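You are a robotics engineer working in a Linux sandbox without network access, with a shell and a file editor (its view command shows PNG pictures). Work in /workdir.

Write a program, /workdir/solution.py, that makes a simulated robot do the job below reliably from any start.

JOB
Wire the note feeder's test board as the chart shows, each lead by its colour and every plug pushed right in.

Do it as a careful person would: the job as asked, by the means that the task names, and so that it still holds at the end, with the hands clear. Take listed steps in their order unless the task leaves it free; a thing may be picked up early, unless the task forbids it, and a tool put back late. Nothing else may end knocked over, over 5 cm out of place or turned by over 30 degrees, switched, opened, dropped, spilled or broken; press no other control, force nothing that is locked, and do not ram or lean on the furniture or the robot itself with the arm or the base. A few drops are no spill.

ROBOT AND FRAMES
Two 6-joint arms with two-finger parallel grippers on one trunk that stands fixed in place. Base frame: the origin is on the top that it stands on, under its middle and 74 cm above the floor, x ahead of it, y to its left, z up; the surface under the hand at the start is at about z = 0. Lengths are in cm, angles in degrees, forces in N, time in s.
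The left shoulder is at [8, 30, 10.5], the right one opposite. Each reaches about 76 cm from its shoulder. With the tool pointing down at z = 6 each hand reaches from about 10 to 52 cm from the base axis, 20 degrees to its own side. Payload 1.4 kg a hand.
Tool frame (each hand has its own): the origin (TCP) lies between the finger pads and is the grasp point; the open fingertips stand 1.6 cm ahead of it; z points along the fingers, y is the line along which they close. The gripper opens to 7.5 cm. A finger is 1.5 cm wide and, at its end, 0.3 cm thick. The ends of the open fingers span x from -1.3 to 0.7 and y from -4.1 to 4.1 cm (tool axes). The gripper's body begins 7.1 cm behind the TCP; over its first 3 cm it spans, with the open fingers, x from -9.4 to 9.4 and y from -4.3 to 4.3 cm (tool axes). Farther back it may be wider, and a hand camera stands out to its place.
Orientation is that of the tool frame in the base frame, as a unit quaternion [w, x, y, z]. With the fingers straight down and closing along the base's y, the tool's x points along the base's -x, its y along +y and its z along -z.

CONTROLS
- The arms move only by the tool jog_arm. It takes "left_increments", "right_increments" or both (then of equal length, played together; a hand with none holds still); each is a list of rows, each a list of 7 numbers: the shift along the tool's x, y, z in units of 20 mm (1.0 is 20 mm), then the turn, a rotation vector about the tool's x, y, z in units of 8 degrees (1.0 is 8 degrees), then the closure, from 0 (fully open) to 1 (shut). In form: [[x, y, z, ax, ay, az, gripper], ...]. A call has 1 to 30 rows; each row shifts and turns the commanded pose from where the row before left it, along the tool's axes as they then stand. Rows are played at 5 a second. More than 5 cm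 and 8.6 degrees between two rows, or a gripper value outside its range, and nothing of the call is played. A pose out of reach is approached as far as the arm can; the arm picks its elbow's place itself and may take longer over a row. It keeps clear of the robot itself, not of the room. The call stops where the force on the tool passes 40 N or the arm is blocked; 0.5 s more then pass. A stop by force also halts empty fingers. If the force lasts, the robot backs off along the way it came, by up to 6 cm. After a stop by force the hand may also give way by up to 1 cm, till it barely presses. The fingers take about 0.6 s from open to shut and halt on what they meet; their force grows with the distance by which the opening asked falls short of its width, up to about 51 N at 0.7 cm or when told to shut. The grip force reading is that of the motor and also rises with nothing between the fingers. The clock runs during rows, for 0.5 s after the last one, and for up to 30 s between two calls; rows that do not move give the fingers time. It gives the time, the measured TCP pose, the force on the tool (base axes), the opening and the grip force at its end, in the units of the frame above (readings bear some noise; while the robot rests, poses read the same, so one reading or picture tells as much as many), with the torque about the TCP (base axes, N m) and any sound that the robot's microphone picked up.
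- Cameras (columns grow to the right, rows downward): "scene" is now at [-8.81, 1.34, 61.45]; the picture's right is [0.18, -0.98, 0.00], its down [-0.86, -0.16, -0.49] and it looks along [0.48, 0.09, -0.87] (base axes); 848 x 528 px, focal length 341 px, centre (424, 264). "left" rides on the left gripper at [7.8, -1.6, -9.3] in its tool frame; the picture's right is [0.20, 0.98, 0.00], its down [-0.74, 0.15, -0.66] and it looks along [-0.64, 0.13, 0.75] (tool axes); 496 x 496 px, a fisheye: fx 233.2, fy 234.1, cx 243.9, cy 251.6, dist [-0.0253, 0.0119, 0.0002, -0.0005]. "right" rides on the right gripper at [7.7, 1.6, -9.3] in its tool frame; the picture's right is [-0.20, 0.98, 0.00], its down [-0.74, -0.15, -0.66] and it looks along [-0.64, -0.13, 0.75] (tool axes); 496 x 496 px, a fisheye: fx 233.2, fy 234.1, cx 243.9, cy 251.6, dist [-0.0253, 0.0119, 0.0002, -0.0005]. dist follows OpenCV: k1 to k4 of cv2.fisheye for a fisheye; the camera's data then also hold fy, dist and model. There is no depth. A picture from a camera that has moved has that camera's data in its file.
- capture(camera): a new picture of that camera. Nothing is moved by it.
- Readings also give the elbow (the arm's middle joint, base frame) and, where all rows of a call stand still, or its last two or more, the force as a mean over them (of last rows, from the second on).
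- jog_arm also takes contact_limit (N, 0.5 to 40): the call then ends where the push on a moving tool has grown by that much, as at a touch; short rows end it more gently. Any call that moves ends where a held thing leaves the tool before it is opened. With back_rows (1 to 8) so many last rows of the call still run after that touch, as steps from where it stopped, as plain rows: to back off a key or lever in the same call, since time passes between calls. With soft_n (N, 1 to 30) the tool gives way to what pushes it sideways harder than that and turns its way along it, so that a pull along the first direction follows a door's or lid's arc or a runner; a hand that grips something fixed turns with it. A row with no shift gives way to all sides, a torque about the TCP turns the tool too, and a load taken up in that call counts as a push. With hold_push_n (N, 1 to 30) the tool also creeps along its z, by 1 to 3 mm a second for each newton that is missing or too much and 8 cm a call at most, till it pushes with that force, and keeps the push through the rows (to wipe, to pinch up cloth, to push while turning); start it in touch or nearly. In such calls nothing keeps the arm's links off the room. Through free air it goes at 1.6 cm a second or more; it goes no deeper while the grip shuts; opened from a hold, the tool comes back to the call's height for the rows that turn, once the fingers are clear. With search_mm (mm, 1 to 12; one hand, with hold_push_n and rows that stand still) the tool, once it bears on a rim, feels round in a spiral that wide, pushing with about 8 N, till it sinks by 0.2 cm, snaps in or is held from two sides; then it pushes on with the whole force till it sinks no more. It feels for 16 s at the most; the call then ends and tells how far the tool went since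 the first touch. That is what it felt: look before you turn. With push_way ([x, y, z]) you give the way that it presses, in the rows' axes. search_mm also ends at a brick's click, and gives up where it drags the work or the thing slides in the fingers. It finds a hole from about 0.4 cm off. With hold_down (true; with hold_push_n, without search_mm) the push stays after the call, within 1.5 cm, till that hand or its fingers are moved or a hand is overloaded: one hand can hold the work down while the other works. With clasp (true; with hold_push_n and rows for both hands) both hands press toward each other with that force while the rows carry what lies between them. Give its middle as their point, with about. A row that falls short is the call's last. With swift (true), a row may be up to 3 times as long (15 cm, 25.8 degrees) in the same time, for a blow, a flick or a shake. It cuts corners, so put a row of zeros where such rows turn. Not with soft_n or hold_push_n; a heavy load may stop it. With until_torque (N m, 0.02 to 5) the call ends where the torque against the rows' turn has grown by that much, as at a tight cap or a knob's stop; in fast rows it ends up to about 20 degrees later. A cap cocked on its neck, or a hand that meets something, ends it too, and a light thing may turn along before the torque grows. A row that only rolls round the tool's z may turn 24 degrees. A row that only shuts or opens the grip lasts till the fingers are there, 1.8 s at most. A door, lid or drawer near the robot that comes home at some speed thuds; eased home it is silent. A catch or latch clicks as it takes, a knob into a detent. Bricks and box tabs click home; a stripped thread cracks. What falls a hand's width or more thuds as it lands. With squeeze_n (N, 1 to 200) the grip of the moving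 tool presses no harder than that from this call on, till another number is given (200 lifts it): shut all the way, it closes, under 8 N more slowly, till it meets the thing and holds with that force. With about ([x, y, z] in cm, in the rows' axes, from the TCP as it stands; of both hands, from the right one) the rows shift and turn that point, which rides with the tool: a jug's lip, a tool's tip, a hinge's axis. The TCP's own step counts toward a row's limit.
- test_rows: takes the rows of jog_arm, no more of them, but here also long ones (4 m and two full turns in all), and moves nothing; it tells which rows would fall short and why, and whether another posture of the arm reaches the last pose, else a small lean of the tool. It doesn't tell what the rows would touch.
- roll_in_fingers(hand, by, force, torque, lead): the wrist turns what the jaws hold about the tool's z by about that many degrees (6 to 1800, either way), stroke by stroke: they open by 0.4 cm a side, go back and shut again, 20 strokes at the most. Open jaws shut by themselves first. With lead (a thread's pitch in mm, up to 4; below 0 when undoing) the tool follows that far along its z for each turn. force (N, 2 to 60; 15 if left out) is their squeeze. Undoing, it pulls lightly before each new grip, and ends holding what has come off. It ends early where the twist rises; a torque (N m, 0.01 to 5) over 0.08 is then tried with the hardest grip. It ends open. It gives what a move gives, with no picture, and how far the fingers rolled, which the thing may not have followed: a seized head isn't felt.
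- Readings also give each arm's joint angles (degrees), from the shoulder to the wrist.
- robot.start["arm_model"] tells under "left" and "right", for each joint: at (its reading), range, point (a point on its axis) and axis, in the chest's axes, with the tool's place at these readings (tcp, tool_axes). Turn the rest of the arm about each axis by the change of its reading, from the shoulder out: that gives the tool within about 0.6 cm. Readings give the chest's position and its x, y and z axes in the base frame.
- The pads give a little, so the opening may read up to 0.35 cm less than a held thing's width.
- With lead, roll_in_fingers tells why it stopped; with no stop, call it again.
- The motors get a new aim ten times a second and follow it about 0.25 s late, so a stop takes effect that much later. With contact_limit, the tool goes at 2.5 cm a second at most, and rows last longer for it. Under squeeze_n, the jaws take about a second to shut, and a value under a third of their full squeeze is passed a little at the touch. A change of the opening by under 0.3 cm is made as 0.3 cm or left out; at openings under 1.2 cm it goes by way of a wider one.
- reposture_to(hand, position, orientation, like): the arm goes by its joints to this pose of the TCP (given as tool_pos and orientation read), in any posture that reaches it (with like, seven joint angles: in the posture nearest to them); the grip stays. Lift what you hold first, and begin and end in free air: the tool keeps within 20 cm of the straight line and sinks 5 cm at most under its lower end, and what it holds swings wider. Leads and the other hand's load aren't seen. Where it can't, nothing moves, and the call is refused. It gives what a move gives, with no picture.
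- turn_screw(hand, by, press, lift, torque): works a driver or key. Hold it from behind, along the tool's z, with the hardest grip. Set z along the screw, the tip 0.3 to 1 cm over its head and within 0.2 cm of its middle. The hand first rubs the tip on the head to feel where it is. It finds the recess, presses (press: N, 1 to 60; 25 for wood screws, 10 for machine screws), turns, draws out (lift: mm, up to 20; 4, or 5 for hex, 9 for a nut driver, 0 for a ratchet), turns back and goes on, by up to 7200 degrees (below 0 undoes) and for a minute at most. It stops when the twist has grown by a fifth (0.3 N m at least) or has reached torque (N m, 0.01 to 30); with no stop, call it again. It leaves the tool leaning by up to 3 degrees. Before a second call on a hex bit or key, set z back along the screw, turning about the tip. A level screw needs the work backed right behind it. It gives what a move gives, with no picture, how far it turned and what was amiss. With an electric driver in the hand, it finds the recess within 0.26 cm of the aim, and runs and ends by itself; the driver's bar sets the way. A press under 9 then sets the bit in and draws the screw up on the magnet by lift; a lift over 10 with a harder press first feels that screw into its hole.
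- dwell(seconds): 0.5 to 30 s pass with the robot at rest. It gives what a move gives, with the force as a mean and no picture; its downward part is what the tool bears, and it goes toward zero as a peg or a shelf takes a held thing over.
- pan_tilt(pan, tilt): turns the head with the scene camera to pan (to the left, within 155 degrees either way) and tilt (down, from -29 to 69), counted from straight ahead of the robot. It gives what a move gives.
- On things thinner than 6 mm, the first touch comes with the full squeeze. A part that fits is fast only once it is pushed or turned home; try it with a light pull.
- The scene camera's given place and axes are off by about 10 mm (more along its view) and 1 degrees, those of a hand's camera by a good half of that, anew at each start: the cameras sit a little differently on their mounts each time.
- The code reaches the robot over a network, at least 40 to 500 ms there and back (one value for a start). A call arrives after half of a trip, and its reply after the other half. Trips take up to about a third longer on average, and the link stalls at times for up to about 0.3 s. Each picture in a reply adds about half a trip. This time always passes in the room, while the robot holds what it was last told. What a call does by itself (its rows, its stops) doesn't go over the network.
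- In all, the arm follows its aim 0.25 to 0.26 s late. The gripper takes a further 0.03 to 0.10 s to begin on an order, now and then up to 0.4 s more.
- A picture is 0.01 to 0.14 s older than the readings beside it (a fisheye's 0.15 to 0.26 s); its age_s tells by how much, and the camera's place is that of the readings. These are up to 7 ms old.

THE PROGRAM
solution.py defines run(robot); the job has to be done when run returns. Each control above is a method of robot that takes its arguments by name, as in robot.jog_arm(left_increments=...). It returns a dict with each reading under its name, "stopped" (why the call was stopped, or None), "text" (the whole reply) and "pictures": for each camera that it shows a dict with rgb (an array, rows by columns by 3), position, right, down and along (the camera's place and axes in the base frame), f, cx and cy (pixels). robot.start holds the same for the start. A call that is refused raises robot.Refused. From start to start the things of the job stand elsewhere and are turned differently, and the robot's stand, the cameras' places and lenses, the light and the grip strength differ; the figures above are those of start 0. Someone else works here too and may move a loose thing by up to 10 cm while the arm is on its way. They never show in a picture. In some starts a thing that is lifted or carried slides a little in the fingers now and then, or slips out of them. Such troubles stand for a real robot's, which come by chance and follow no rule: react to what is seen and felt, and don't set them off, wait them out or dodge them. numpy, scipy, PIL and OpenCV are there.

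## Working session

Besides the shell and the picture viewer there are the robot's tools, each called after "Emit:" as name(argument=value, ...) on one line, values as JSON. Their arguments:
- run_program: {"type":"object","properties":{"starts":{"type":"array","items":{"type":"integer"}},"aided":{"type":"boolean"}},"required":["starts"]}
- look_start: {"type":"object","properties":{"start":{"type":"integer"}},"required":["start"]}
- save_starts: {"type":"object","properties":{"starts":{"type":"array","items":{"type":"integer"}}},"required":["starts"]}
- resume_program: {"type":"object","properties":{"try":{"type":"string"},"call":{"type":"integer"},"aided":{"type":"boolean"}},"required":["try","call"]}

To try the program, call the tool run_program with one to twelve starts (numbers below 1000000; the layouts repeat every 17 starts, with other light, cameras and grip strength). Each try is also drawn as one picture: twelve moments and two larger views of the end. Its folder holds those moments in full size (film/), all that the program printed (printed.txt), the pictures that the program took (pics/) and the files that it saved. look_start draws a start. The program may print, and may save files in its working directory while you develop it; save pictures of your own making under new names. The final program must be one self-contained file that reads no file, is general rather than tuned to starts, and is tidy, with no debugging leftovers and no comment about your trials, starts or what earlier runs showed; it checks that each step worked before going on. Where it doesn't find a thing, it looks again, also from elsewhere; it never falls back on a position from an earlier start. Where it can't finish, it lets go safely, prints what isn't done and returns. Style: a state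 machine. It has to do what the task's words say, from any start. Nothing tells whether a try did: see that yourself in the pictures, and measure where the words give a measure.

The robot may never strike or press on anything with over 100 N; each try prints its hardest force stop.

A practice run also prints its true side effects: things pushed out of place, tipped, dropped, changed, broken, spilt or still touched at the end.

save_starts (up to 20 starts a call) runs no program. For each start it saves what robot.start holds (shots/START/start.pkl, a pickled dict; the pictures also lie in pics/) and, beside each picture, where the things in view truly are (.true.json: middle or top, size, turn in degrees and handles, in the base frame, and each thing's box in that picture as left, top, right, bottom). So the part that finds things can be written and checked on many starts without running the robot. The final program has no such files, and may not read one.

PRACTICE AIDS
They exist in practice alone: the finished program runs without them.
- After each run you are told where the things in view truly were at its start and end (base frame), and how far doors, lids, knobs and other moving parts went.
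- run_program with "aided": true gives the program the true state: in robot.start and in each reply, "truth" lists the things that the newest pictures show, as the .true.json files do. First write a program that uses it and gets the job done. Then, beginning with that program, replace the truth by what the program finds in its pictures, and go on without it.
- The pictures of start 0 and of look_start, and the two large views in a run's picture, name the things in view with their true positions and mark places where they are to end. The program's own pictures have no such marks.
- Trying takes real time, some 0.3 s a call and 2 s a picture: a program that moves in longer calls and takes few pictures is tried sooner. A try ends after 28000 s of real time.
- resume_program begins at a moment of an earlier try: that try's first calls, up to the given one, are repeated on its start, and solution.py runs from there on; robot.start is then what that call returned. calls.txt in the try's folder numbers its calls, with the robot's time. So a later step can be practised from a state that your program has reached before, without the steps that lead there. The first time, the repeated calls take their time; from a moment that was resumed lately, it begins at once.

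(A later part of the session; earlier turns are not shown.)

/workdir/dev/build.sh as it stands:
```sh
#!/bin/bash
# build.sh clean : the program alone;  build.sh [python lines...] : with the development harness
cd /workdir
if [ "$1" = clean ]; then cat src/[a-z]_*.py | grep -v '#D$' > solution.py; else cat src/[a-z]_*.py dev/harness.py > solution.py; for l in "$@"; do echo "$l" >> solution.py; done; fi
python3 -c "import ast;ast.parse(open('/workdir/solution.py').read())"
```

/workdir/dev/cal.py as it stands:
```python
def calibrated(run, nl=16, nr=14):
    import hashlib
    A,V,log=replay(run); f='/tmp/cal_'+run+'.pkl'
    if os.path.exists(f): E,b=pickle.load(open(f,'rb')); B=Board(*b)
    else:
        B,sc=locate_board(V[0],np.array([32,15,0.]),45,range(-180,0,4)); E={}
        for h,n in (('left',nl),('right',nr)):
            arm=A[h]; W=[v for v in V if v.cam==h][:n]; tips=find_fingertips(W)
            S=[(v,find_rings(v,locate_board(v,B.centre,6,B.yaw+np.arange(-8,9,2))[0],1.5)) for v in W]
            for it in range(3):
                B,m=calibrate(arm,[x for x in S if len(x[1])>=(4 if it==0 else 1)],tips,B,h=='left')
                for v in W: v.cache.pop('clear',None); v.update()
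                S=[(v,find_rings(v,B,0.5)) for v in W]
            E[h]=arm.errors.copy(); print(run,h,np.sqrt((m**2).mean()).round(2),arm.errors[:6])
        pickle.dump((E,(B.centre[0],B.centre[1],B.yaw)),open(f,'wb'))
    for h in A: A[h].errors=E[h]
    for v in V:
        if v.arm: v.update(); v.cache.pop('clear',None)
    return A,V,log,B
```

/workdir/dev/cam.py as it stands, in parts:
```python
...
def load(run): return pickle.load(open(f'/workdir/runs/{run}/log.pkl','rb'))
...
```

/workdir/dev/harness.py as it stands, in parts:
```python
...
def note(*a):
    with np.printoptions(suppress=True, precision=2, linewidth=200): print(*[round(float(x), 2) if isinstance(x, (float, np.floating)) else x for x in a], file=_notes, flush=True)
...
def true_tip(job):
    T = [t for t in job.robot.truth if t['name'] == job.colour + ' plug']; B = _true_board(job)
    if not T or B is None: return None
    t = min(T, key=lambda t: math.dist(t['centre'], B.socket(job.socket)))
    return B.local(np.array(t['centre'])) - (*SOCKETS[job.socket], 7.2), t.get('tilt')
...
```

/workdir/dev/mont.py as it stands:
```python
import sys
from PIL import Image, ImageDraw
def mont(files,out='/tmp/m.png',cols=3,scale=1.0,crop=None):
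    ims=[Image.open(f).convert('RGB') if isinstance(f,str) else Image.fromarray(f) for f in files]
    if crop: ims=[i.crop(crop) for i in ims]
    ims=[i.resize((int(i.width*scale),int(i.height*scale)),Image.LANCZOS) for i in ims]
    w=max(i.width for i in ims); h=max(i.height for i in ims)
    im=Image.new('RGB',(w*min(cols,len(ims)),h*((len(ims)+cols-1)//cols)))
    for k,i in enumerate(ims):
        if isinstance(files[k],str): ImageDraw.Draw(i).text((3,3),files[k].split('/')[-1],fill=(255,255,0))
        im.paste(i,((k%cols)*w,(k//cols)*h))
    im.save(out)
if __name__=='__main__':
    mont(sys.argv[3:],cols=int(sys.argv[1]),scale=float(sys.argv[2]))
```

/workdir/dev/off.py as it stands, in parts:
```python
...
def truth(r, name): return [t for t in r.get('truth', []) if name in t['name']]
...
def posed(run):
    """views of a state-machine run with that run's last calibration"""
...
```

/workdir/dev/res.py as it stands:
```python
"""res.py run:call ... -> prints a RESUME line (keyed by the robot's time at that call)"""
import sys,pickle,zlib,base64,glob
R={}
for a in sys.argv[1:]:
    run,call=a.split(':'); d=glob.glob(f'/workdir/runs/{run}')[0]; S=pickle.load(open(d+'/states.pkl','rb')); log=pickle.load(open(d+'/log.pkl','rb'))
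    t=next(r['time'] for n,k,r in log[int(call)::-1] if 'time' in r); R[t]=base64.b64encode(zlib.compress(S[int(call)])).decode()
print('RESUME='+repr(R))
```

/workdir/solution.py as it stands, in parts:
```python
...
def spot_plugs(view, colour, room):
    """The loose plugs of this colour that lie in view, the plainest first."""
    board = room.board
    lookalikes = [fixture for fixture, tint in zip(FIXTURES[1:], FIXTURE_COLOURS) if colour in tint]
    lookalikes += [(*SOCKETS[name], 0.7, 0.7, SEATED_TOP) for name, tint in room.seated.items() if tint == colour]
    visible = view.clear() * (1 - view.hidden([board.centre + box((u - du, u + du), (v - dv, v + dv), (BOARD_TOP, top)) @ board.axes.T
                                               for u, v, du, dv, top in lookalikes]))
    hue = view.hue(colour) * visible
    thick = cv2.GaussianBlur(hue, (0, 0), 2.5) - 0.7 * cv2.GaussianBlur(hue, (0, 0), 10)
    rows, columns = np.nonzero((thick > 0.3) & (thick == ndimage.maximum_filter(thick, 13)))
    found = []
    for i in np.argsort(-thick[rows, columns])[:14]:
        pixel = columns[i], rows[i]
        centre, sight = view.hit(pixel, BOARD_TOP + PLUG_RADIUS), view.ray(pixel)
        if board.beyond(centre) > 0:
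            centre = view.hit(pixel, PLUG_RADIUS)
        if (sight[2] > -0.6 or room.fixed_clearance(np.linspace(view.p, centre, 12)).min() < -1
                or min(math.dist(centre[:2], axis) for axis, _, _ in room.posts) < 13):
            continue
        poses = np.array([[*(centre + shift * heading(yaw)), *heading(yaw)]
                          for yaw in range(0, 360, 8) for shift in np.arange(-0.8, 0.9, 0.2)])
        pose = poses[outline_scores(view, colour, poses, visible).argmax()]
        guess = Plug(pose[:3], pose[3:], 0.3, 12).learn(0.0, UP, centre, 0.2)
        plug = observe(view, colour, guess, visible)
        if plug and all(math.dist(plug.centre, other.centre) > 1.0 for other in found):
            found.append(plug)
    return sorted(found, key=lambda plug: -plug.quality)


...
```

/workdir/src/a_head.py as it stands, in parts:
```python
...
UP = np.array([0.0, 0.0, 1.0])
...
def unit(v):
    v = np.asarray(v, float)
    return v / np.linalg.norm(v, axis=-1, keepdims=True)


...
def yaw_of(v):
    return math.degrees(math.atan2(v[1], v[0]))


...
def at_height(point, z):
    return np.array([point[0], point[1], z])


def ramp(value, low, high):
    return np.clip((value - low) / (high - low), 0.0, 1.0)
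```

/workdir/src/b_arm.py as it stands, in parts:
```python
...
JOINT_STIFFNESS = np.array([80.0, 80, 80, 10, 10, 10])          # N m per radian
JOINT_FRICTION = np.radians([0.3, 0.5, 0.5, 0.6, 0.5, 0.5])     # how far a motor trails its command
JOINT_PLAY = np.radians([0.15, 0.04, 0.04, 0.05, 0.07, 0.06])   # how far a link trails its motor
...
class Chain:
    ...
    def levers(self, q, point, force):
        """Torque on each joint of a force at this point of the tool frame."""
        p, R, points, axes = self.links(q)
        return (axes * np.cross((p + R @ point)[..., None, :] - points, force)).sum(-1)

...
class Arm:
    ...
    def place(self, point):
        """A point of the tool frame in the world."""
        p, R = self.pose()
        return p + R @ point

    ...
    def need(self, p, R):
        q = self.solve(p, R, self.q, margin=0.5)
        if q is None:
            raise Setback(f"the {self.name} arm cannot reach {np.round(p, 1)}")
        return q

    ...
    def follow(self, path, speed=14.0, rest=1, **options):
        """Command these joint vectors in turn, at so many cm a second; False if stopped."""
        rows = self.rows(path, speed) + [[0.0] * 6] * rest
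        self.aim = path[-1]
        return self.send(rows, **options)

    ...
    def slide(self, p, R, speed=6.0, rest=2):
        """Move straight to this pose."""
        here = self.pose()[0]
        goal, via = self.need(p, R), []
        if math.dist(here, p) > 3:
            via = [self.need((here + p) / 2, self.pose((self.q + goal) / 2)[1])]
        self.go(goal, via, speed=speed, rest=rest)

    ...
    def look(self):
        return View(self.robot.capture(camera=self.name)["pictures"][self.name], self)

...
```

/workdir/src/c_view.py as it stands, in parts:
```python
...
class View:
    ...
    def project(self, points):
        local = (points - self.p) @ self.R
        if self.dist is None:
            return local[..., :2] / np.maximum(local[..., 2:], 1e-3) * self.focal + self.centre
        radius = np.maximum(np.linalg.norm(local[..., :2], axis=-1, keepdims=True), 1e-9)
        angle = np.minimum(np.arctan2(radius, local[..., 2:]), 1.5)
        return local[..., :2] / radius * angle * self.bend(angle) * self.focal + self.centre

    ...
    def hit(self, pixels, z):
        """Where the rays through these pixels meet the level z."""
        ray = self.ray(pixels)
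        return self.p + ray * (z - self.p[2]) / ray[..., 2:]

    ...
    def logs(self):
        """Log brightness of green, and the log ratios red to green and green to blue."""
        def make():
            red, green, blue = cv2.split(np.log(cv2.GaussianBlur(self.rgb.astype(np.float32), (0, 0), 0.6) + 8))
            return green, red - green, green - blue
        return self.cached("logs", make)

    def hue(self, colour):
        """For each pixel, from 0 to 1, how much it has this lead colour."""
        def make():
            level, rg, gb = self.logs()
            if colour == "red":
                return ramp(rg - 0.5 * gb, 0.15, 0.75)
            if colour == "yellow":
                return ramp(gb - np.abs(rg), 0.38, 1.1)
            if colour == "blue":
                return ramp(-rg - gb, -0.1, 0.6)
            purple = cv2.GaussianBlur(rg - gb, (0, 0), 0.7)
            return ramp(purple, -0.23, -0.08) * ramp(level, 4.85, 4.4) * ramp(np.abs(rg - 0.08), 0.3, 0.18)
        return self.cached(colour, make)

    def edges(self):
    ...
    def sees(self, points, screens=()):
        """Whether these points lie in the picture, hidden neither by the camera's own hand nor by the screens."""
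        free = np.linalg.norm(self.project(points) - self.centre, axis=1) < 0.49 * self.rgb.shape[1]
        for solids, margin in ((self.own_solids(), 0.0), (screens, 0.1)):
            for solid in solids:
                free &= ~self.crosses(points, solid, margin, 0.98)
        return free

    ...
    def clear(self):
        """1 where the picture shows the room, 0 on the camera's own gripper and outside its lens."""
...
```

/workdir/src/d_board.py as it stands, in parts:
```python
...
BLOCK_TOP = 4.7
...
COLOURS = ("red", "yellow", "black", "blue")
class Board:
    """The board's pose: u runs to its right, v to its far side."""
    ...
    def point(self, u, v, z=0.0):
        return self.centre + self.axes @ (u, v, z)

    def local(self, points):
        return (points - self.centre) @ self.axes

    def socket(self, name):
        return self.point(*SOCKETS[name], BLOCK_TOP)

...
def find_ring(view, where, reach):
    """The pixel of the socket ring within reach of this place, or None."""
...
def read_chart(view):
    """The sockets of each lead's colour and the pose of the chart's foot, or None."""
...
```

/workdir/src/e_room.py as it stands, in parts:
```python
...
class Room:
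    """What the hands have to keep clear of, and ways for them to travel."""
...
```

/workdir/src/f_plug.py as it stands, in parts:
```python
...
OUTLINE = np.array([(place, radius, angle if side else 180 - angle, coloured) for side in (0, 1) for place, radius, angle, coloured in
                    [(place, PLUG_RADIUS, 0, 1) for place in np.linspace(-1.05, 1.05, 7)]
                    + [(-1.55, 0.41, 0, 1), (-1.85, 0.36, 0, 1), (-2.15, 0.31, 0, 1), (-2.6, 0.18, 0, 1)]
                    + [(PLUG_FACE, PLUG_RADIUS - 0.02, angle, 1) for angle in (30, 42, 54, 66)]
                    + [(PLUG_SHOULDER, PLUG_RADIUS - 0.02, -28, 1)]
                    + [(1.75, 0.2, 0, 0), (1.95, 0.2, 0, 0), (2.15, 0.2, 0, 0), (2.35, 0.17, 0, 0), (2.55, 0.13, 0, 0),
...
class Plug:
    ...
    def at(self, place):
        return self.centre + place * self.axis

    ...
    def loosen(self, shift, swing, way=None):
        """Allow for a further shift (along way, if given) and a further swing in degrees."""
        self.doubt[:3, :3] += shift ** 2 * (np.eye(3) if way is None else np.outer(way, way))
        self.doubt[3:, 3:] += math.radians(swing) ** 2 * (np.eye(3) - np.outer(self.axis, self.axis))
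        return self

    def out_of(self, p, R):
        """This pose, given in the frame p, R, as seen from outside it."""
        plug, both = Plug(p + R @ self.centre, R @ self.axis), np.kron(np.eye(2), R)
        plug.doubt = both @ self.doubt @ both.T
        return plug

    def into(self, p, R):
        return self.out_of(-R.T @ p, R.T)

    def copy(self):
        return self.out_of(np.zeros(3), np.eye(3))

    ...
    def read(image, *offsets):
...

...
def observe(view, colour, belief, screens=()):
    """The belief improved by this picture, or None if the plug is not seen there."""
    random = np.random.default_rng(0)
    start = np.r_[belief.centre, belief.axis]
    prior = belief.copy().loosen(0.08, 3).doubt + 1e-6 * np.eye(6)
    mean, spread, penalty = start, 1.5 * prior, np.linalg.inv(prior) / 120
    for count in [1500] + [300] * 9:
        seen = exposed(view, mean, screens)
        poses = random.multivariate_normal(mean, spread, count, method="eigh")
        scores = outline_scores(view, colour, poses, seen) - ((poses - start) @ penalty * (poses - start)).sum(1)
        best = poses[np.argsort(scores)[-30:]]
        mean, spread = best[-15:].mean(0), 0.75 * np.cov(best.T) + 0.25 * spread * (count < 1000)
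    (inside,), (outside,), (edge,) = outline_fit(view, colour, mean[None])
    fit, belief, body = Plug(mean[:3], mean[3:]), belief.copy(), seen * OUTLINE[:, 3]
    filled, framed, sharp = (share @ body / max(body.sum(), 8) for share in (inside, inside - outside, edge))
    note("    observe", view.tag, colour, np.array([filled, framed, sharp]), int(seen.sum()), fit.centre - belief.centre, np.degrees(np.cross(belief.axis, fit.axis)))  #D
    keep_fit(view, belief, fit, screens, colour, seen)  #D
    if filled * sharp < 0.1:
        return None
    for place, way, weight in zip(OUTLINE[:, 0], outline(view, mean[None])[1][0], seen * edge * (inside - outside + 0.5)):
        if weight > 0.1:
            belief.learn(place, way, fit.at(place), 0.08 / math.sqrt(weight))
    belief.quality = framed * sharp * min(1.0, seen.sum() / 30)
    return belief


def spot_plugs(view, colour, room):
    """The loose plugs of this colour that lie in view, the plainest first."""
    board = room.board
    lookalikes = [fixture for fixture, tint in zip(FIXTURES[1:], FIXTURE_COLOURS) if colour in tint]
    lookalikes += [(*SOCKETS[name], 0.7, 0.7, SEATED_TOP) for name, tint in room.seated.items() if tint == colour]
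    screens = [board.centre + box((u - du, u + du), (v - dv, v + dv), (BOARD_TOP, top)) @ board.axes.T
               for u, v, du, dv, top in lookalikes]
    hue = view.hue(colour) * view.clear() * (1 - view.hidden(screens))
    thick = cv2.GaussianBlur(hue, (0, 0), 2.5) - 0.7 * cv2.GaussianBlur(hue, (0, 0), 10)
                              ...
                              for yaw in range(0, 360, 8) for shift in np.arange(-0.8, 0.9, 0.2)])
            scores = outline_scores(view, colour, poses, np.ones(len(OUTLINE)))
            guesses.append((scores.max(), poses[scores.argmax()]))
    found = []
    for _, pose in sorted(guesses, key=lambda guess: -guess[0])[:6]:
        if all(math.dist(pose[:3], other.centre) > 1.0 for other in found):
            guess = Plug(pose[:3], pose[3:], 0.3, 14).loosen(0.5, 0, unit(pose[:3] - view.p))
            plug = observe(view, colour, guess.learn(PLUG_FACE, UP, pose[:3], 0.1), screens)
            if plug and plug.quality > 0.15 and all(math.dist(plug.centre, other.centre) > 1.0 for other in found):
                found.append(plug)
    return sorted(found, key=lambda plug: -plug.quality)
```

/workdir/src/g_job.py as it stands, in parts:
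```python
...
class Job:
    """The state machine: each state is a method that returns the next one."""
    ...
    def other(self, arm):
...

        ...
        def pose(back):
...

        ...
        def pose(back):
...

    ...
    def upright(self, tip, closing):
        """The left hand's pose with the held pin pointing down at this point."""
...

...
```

View /tmp/m.png

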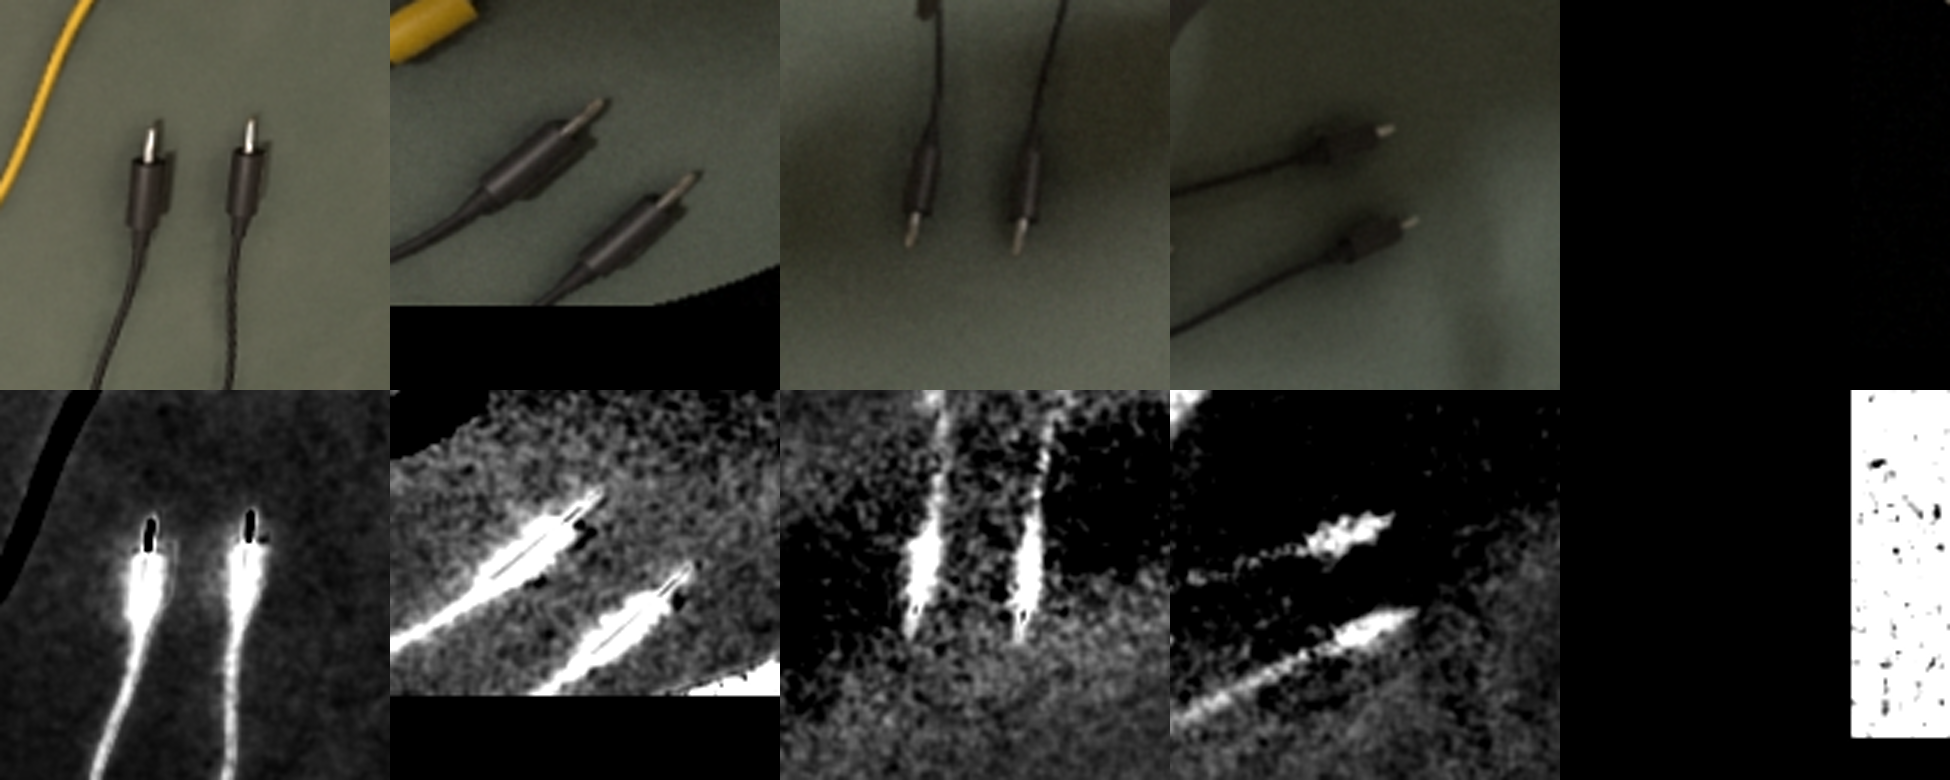

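```bash
cd /workdir; python3 - <<'EOF'
p='src/c_view.py'; s=open(p).read()
s=s.replace('''            purple = cv2.GaussianBlur(rg - gb, (0, 0), 0.7)
            return ramp(purple, -0.23, -0.08) * ramp(level, 4.85, 4.4) * ramp(np.abs(rg - 0.08), 0.3, 0.18)
''','''            purple = cv2.GaussianBlur(rg - gb, (0, 0), 0.7)
            table = cv2.medianBlur(np.uint8(255 * ramp(purple, -0.28, -0.13)), 41) * np.float32(0.15 / 255) - 0.28
            return ramp(purple - table, 0.03, 0.15) * ramp(level, 4.85, 4.4) * ramp(np.abs(rg - 0.08), 0.3, 0.18)
''')
open(p,'w').write(s)
p='src/f_plug.py'; s=open(p).read()
s=s.replace('''def spot_plugs(''','''def cord_follows(view, colour, plug):
    """From 0 to 1, how plainly a thin line of this colour runs on from the plug's rear."""
    image = -5 * view.logs()[0] if colour == "black" else 2 * view.hue(colour)
    rear, ahead = view.project(plug.rear), view.project(plug.centre)
    scale = view.focal[0] / math.dist(plug.rear, view.p)
    starts, bends = np.meshgrid(np.radians(np.arange(-30, 31, 3)), np.arange(-0.24, 0.25, 0.03))
    angles = math.radians(yaw_of(rear - ahead)) + starts.reshape(-1, 1) + bends.reshape(-1, 1) * np.arange(0, 5, 0.3)
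    steps = scale * np.dstack([np.cos(angles), np.sin(angles)])
    path, across = rear + 0.3 * steps.cumsum(1), 0.65 * steps[..., ::-1] * (1, -1)
    middle, *sides = (cv2.remap(image, *np.moveaxis(np.float32(path + side * across), -1, 0), cv2.INTER_LINEAR,
                                borderMode=cv2.BORDER_REPLICATE) for side in (0, 1, -1))
    return np.clip(middle - np.maximum(*sides), -0.5, 1).mean(1).max()


def spot_plugs(''')
s=s.replace('''            if plug and plug.quality > 0.15 and all(math.dist(plug.centre, other.centre) > 1.0 for other in found):
                found.append(plug)
''','''            if plug and all(math.dist(plug.centre, other.centre) > 1.0 for other in found):
                plug.cord = cord_follows(view, colour, plug)
                found.append(plug)
''')
s=s.replace("    belief.quality = framed * sharp","    belief.feat = (filled, framed, sharp, seen.sum(), edge[OUTLINE[:, 3] == 0].mean())  #D\n    belief.quality = framed * sharp")
open(p,'w').write(s)
EOF
cat > dev/t21.py <<'EOF'
exec(open('/workdir/dev/off.py').read()); exec(open('/workdir/dev/cal.py').read())
rows=[]
for run in sys.argv[2:]:
    if run.startswith('019'):
        A,V,log,B=calibrated(run); t=truth(log[0][2],'board')[0]; TB=Board(*t['centre'][:2],t['yaw'])
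    else: A,V,log,B,TB=posed(run)
    room=Room(B,read_chart(V[0])[1],A.values()); n=0
    for i,v in enumerate(V):
        if not v.arm or v.width<3 or v.p[2]<17 or v.R[2,2]>-0.6: continue
        if i<27 and i%3: continue
        for colour in COLOURS:
            T=[B.point(*TB.local(np.array(x['centre']))) for x in v.truth if x['name']==colour+' plug']; hit=set()
            for P in spot_plugs(v,colour,room):
                d,k=min([(math.dist(P.at(.15),x),k) for k,x in enumerate(T)] or [(99,0)])
                if d<1.2: hit.add(k)
                rows.append((run,v.call,colour,d,P.quality,P.cord,*P.feat,math.dist(P.centre,v.p),B.local(P.centre)))
            for k,x in enumerate(T):
                if k not in hit and math.dist(x,v.p)<32 and unit(x-v.p)[2]<-0.7 and v.sees(x[None])[0]: rows.append((run,v.call,colour,-1,0,0,0,0,0,0,0,math.dist(x,v.p),B.local(x)))
        v.cache.clear()
pickle.dump(rows,open(sys.argv[1],'wb'))
EOF
cd dev; (OMP_NUM_THREADS=1 python3 t21.py /tmp/r1.pkl 020_start0 020_start2 019_start5 019_start8 & OMP_NUM_THREADS=1 python3 t21.py /tmp/r2.pkl 020_start5 020_start8 019_start0 019_start2; wait); cat > t22.py <<'EOF'
import pickle,numpy as np
np.set_printoptions(suppress=True,precision=2,linewidth=170)
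R=pickle.load(open('/tmp/r1.pkl','rb'))+pickle.load(open('/tmp/r2.pkl','rb'))
for c in ('red','yellow','blue','black'):
    X=[r for r in R if r[2]==c]; T=np.array([r[4:12] for r in X if 0<=r[3]<1.2]); F=[r for r in X if r[3]>=1.2]; M=[r for r in X if r[3]<0]
    print(c,len(T),len(F),'missed',[(r[0][-1],r[1],r[-1].round()) for r in M][:6],len(M)); print('  true q,cord,filled,framed,sharp,n,pin,dist p5',np.percentile(T,5,axis=0),'\n   p25',np.percentile(T,25,axis=0),'\n   p50',np.percentile(T,50,axis=0))
    for r in sorted(F,key=lambda r:-r[4]*max(r[5],0))[:6]: print('     false',r[0],r[1],round(r[3],1),np.array(r[4:12]),r[-1].round())
EOF
python3 t22.py
```

```text
red 51 137 missed [] 0
  true q,cord,filled,framed,sharp,n,pin,dist p5 [ 0.4   0.36  0.87  0.83  0.56 26.    0.19 21.07] 
   p25 [ 0.62  1.    0.95  0.91  0.69 39.5   0.34 24.9 ] 
   p50 [ 0.68  1.    0.97  0.93  0.73 44.    0.45 26.9 ]
     false 019_start2 75 14.5 [ 0.19  1.    0.51  0.48  0.39 38.    0.32 17.82] [27. -3.  1.]
     false 019_start8 81 7.3 [ 0.17  0.97  0.48  0.39  0.45 44.    0.44 25.82] [27.  0.  1.]
     false 020_start0 53 13.3 [ 0.17  1.    0.44  0.41  0.42 38.    0.4  31.1 ] [28. -8.  1.]
     false 019_start2 75 4.3 [ 0.17  1.    0.52  0.52  0.51 19.    0.14 19.45] [28.  7.  1.]
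     false 019_start8 81 4.1 [ 0.16  1.    0.52  0.4   0.4  44.    0.64 25.67] [26.  3.  1.]
     false 019_start0 78 3.7 [ 0.18  0.89  0.51  0.5   0.47 23.    0.11 24.95] [25.  1.  1.]
yellow 41 44 missed [] 0
  true q,cord,filled,framed,sharp,n,pin,dist p5 [ 0.26  0.37  0.58  0.56  0.73 13.    0.12 20.29] 
   p25 [ 0.49  0.76  0.79  0.74  0.76 42.    0.25 23.93] 
   p50 [ 0.6   0.93  0.82  0.78  0.78 44.    0.37 25.81]
     false 019_start2 72 7.0 [ 0.13  0.97  0.48  0.42  0.34 27.    0.16 27.62] [31.  3.  1.]
     false 019_start2 72 5.9 [ 0.11  1.    0.5   0.49  0.36 18.    0.25 27.79] [31.  4.  1.]
     false 019_start2 72 10.6 [ 0.1   1.    0.41  0.37  0.26 44.    0.61 27.57] [32. -1.  1.]
     false 019_start2 75 3.9 [ 0.09  1.    0.42  0.34  0.28 44.    0.41 19.06] [31.  6.  1.]
     false 019_start2 85 4.9 [ 0.1   0.91  0.31  0.25  0.4  44.    0.37 24.06] [36.  6.  1.]
     false 020_start2 64 2.8 [ 0.09  1.    0.4   0.3   0.3  44.    0.54 20.26] [35.  8.  1.]
blue 13 24 missed [] 0
  true q,cord,filled,framed,sharp,n,pin,dist p5 [ 0.32  0.08  0.89  0.78  0.48 21.6   0.25 23.68] 
   p25 [ 0.44  0.68  0.94  0.86  0.56 32.    0.32 24.68] 
   p50 [ 0.51  1.    0.96  0.87  0.61 42.    0.37 26.83]
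     false 019_start5 28 14.9 [ 0.16  0.96  0.47  0.39  0.41 32.    0.3  27.93] [-14.  16.   0.]
     false 020_start2 62 2.5 [ 0.15  1.    0.62  0.37  0.4  44.    0.65 22.97] [-36.   8.   1.]
     false 019_start0 10 14.2 [ 0.14  1.    0.44  0.34  0.4  31.    0.16 35.25] [-17.  15.   0.]
     false 019_start0 16 8.6 [ 0.14  0.95  0.42  0.39  0.37 32.    0.55 34.92] [-23.  11.   0.]
     false 020_start0 16 14.5 [ 0.15  0.82  0.53  0.45  0.34 42.    0.21 22.42] [-16.  15.   0.]
     false 019_start8 34 13.0 [ 0.12  1.    0.53  0.42  0.28 40.    0.6  39.6 ] [-28.  10.   0.]
black 30 87 missed [] 0
  true q,cord,filled,framed,sharp,n,pin,dist p5 [ 0.25  1.    0.57  0.56  0.36 36.    0.19 22.5 ] 
   p25 [ 0.29  1.    0.63  0.62  0.48 40.    0.37 25.94] 
   p50 [ 0.42  1.    0.68  0.67  0.59 44.    0.42 28.51]
     false 020_start2 62 62.5 [ 0.2   0.77  0.59  0.5   0.4  44.    0.11 23.05] [-23.  16.   1.]
     false 019_start8 34 29.8 [ 0.23  0.65  0.44  0.44  0.53 32.    0.09 21.42] [8. 4. 3.]
     false 020_start0 60 35.7 [ 0.34  0.44  0.64  0.64  0.66 24.    0.23 29.96] [7. 3. 4.]
     false 020_start0 22 26.3 [ 0.22  0.67  0.66  0.49  0.45 44.    0.04 35.01] [24. 21.  1.]
     false 019_start5 67 55.6 [ 0.18  0.74  0.49  0.48  0.38 34.    0.27 35.19] [-13.  12.   1.]
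     false 019_start2 22 41.3 [ 0.17  0.78  0.56  0.44  0.38 44.    0.35 27.2 ] [-1. 21.  1.]
```

```bash
cd /workdir; python3 - <<'EOF'
p='src/f_plug.py'; s=open(p).read()
s=s.replace('''                plug.cord = cord_follows(view, colour, plug)
                found.append(plug)
    return sorted(found, key=lambda plug: -plug.quality)
''','''                plug.quality *= cord_follows(view, colour, plug)
                found.append(plug)
    return sorted((plug for plug in found if plug.quality > 0.2), key=lambda plug: -plug.quality)
''')
s=s.replace("    belief.feat = (filled, framed, sharp, seen.sum(), edge[OUTLINE[:, 3] == 0].mean())  #D\n","")
open(p,'w').write(s)
EOF
cat > dev/x1.py <<'EOF'
def insert(self):
    left, board = self.left, self.room.board
    view = left.look()
    left.load = observe(view, self.colour, left.load.copy().loosen(0.1, 4).out_of(*left.pose())).into(*left.pose())
    hole = view.hit(find_ring(view, board.socket(self.socket), 1.2), BLOCK_TOP)
    away = unit(at_height(hole - view.p, 0)); side = np.cross(UP, away)
    way = [None]
    def peck(aim, force):
        high, low, deep = (left.need(*self.upright(aim + z * UP, self.closing)) for z in (1.6, 0.6, -0.4))
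        if way[0] is None: way[0] = np.where(deep >= high, 1, -1); note('stroke', np.degrees(deep - high))
        lag = way[0] * (JOINT_FRICTION + JOINT_PLAY)
        start = low - way[0] * np.maximum(abs(low - high), math.radians(1.3))
        give = left.chain.levers(deep, left.load.tip, -force * UP) / 100 / JOINT_STIFFNESS
        left.follow([high - lag, start - lag, start - lag, low + lag, deep + lag, deep + lag + give], speed=3.0, rest=2)
        depth = BLOCK_TOP - left.place(left.load.tip)[2]
        view = left.look()
        seen = observe(view, self.colour, left.load.copy().loosen(0.1, 3).out_of(*left.pose()))
        tip = view.hit(view.project(seen.tip), BLOCK_TOP)
        ring = find_ring(view, hole, 0.4)
        here = hole if ring is None else view.hit(ring, BLOCK_TOP)
        ab = lambda v: np.array([v @ away, v @ side])
        note('PECK aim', ab(aim - hole), 'depth', depth, 'kin-aim', ab(left.place(left.load.tip) - aim), 'seen', ab(tip - here), 'seen-aim', ab(tip - here - aim + hole), 'ring', ring is not None, ab(here - hole), left.force, true_tip(self), 'axis', ab(seen.axis) * 57)
        return depth, tip - here, seen, tip
    d, off, seen, tip = peck(hole + 0.9 * away, 2)
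    seen.centre += tip - seen.tip; left.load = seen.into(*left.pose())
    for i in range(4): d, off, seen, tip = peck(hole + 0.9 * away, 2)
    for dv in (0.1, 0.2, -0.1, -0.2): d, off, seen, tip = peck(hole + 0.9 * away + dv * side, 2)
    rng = np.random.default_rng(1)
    for trial in range(5):
        aim = hole + 0.9 * away + rng.normal(0, 0.1) * side
        for k in range(5):
            d, off, seen, tip = peck(aim, 2 if k == 0 else 3)
            if k and d > 0.25: break
            aim = aim - off
        note('TRIAL', k, d)
        left.slide(*self.upright(hole + 2 * UP, self.closing))
Job.insert = insert
EOF
bash dev/build.sh "$(python3 dev/res.py 020_start0:115 020_start8:116 020_start2:110)" "$(cat dev/x1.py)"
```

```text
(no output)
```

Emit:
resume_program(try="020_start0", call=115, aided=true)

```text
start 0: the program crashed; ended at 208 s after 0 calls; force stops 0; side effects: fd red lead a is still touched; picture: runs/021_start0/film.png
truly, at the start (base frame, cm): red lead middle [20.0, -0.1, 0.3]; red plug middle [28.6, 4.3, 0.6], turned 99.0 degrees; red plug middle [29.8, 0.5, 0.6], turned 79.0 degrees; yellow lead middle [24.0, -5.8, 0.3]; yellow plug middle [33.4, -3.3, 0.6], turned 76.0 degrees; yellow plug middle [33.5, -7.3, 0.6], turned -80.0 degrees; blue lead middle [38.6, 50.1, 0.3]; blue plug middle [38.3, 59.9, 0.6], turned 156.0 degrees; blue plug middle [42.3, 59.1, 0.6], turned -2.0 degrees; black lead middle [18.3, -19.7, 0.3]; black plug middle [25.5, -13.2, 0.6], turned 109.0 degrees; black plug middle [27.6, -16.6, 0.6], turned -48.0 degrees; wiring chart middle [54.0, 24.4, 13.3], turned -91.0 degrees; test board middle [24.2, 28.9, 3.0], turned -91.0 degrees
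truly, at the end (base frame, cm): red lead middle [27.7, 42.4, 8.8]; red plug middle [21.4, 40.3, 11.0], turned 75.0 degrees; yellow lead middle [24.0, -5.8, 0.3]; yellow plug middle [33.4, -3.3, 0.6], turned 71.0 degrees; yellow plug middle [33.5, -7.3, 0.6], turned -80.0 degrees; blue lead middle [38.6, 50.1, 0.3]; blue plug middle [38.3, 59.9, 0.6], turned 156.0 degrees; blue plug middle [42.3, 59.1, 0.6], turned -2.0 degrees; black lead middle [18.3, -19.7, 0.3]; black plug middle [25.5, -13.2, 0.6], turned 109.0 degrees; black plug middle [27.6, -16.6, 0.6], turned -48.0 degrees; test board middle [24.2, 28.9, 3.0], turned -91.0 degrees; wiring chart middle [54.0, 24.4, 13.3], turned -91.0 degrees
Traceback (most recent call last):
  File "solution.py", line 1510, in run
    job.run()
    ~~~~~~~^^
  File "solution.py", line 1001, in run
    checkpoint(self, state)  #D
    ~~~~~~~~~~^^^^^^^^^^^^^
  File "solution.py", line 1501, in checkpoint
    _states[job.robot.n] = pickle.dumps((state.__name__, _plain(job)))
                           ~~~~~~~~~~~~^^^^^^^^^^^^^^^^^^^^^^^^^^^^^^^
_pickle.PicklingError: Can't pickle <class '<run_path>.Job'>: import of module '<run_path>' failed
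```

Emit:
resume_program(try="020_start8", call=116, aided=true)

```text
start 8: the program crashed; ended at 259 s after 0 calls; force stops 0; side effects: fd yellow lead b is still touched; fd yellow lead is still touched; picture: runs/022_start8/film.png
truly, at the start (base frame, cm): red lead middle [27.9, 5.3, 0.3]; red plug middle [37.5, 7.3, 0.6], turned 79.0 degrees; red plug middle [37.5, 3.3, 0.6], turned -81.0 degrees; yellow lead middle [28.0, -1.2, 0.3]; yellow plug middle [37.7, 2.0, 0.6], turned 86.0 degrees; yellow plug middle [37.5, -3.5, 0.6], turned -146.0 degrees; blue lead middle [47.9, 60.0, 0.3]; blue plug middle [43.2, 68.5, 0.6], turned -174.0 degrees; blue plug middle [47.1, 69.7, 0.6], turned 29.0 degrees; black lead middle [38.8, -3.4, 0.3]; black plug middle [48.5, -5.5, 0.6], turned 61.0 degrees; black plug middle [46.8, -9.1, 0.6], turned -61.0 degrees; test board middle [33.0, 29.2, 3.0], turned -96.0 degrees; wiring chart middle [59.5, 28.0, 13.3], turned -92.0 degrees
truly, at the end (base frame, cm): red lead middle [27.9, 5.4, 0.3]; red plug middle [37.5, 7.3, 0.6], turned 79.0 degrees; red plug middle [37.5, 3.4, 0.6], turned -76.0 degrees; yellow lead middle [35.2, 14.9, 8.0]; yellow plug middle [39.2, 1.3, 1.0], turned -171.0 degrees; blue lead middle [47.9, 60.0, 0.3]; blue plug middle [43.2, 68.5, 0.6], turned -174.0 degrees; blue plug middle [47.1, 69.7, 0.6], turned 29.0 degrees; black lead middle [38.8, -3.3, 0.3]; black plug middle [48.5, -5.4, 0.6], turned 39.0 degrees; black plug middle [46.7, -9.1, 0.6], turned -103.0 degrees; test board middle [33.0, 29.2, 3.0], turned -96.0 degrees; wiring chart middle [59.5, 28.0, 13.3], turned -92.0 degrees
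Traceback (most recent call last):
  File "solution.py", line 1510, in run
    job.run()
    ~~~~~~~^^
  File "solution.py", line 1001, in run
    checkpoint(self, state)  #D
    ~~~~~~~~~~^^^^^^^^^^^^^
  File "solution.py", line 1501, in checkpoint
    _states[job.robot.n] = pickle.dumps((state.__name__, _plain(job)))
                           ~~~~~~~~~~~~^^^^^^^^^^^^^^^^^^^^^^^^^^^^^^^
_pickle.PicklingError: Can't pickle <class '<run_path>.Job'>: import of module '<run_path>' failed
```

```bash
cd /workdir; for r in runs/021* runs/022*; do echo $r; grep -v observe $r/notes.txt | sed 's/array//' | cut -c1-210; done
```

```text
runs/021_start0
STATE insert red SWITCH IN call 0 t 208.3
Traceback (most recent call last):
  File "solution.py", line 1510, in run
    job.run()
    ~~~~~~~^^
  File "solution.py", line 1001, in run
    checkpoint(self, state)  #D
    ~~~~~~~~~~^^^^^^^^^^^^^
  File "solution.py", line 1501, in checkpoint
    _states[job.robot.n] = pickle.dumps((state.__name__, _plain(job)))
                           ~~~~~~~~~~~~^^^^^^^^^^^^^^^^^^^^^^^^^^^^^^^
_pickle.PicklingError: Can't pickle <class '<run_path>.Job'>: import of module '<run_path>' failed

runs/022_start8
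STATE insert yellow BUTTON IN call 0 t 258.7
Traceback (most recent call last):
  File "solution.py", line 1510, in run
    job.run()
    ~~~~~~~^^
  File "solution.py", line 1001, in run
    checkpoint(self, state)  #D
    ~~~~~~~~~~^^^^^^^^^^^^^
  File "solution.py", line 1501, in checkpoint
    _states[job.robot.n] = pickle.dumps((state.__name__, _plain(job)))
                           ~~~~~~~~~~~~^^^^^^^^^^^^^^^^^^^^^^^^^^^^^^^
_pickle.PicklingError: Can't pickle <class '<run_path>.Job'>: import of module '<run_path>' failed
```

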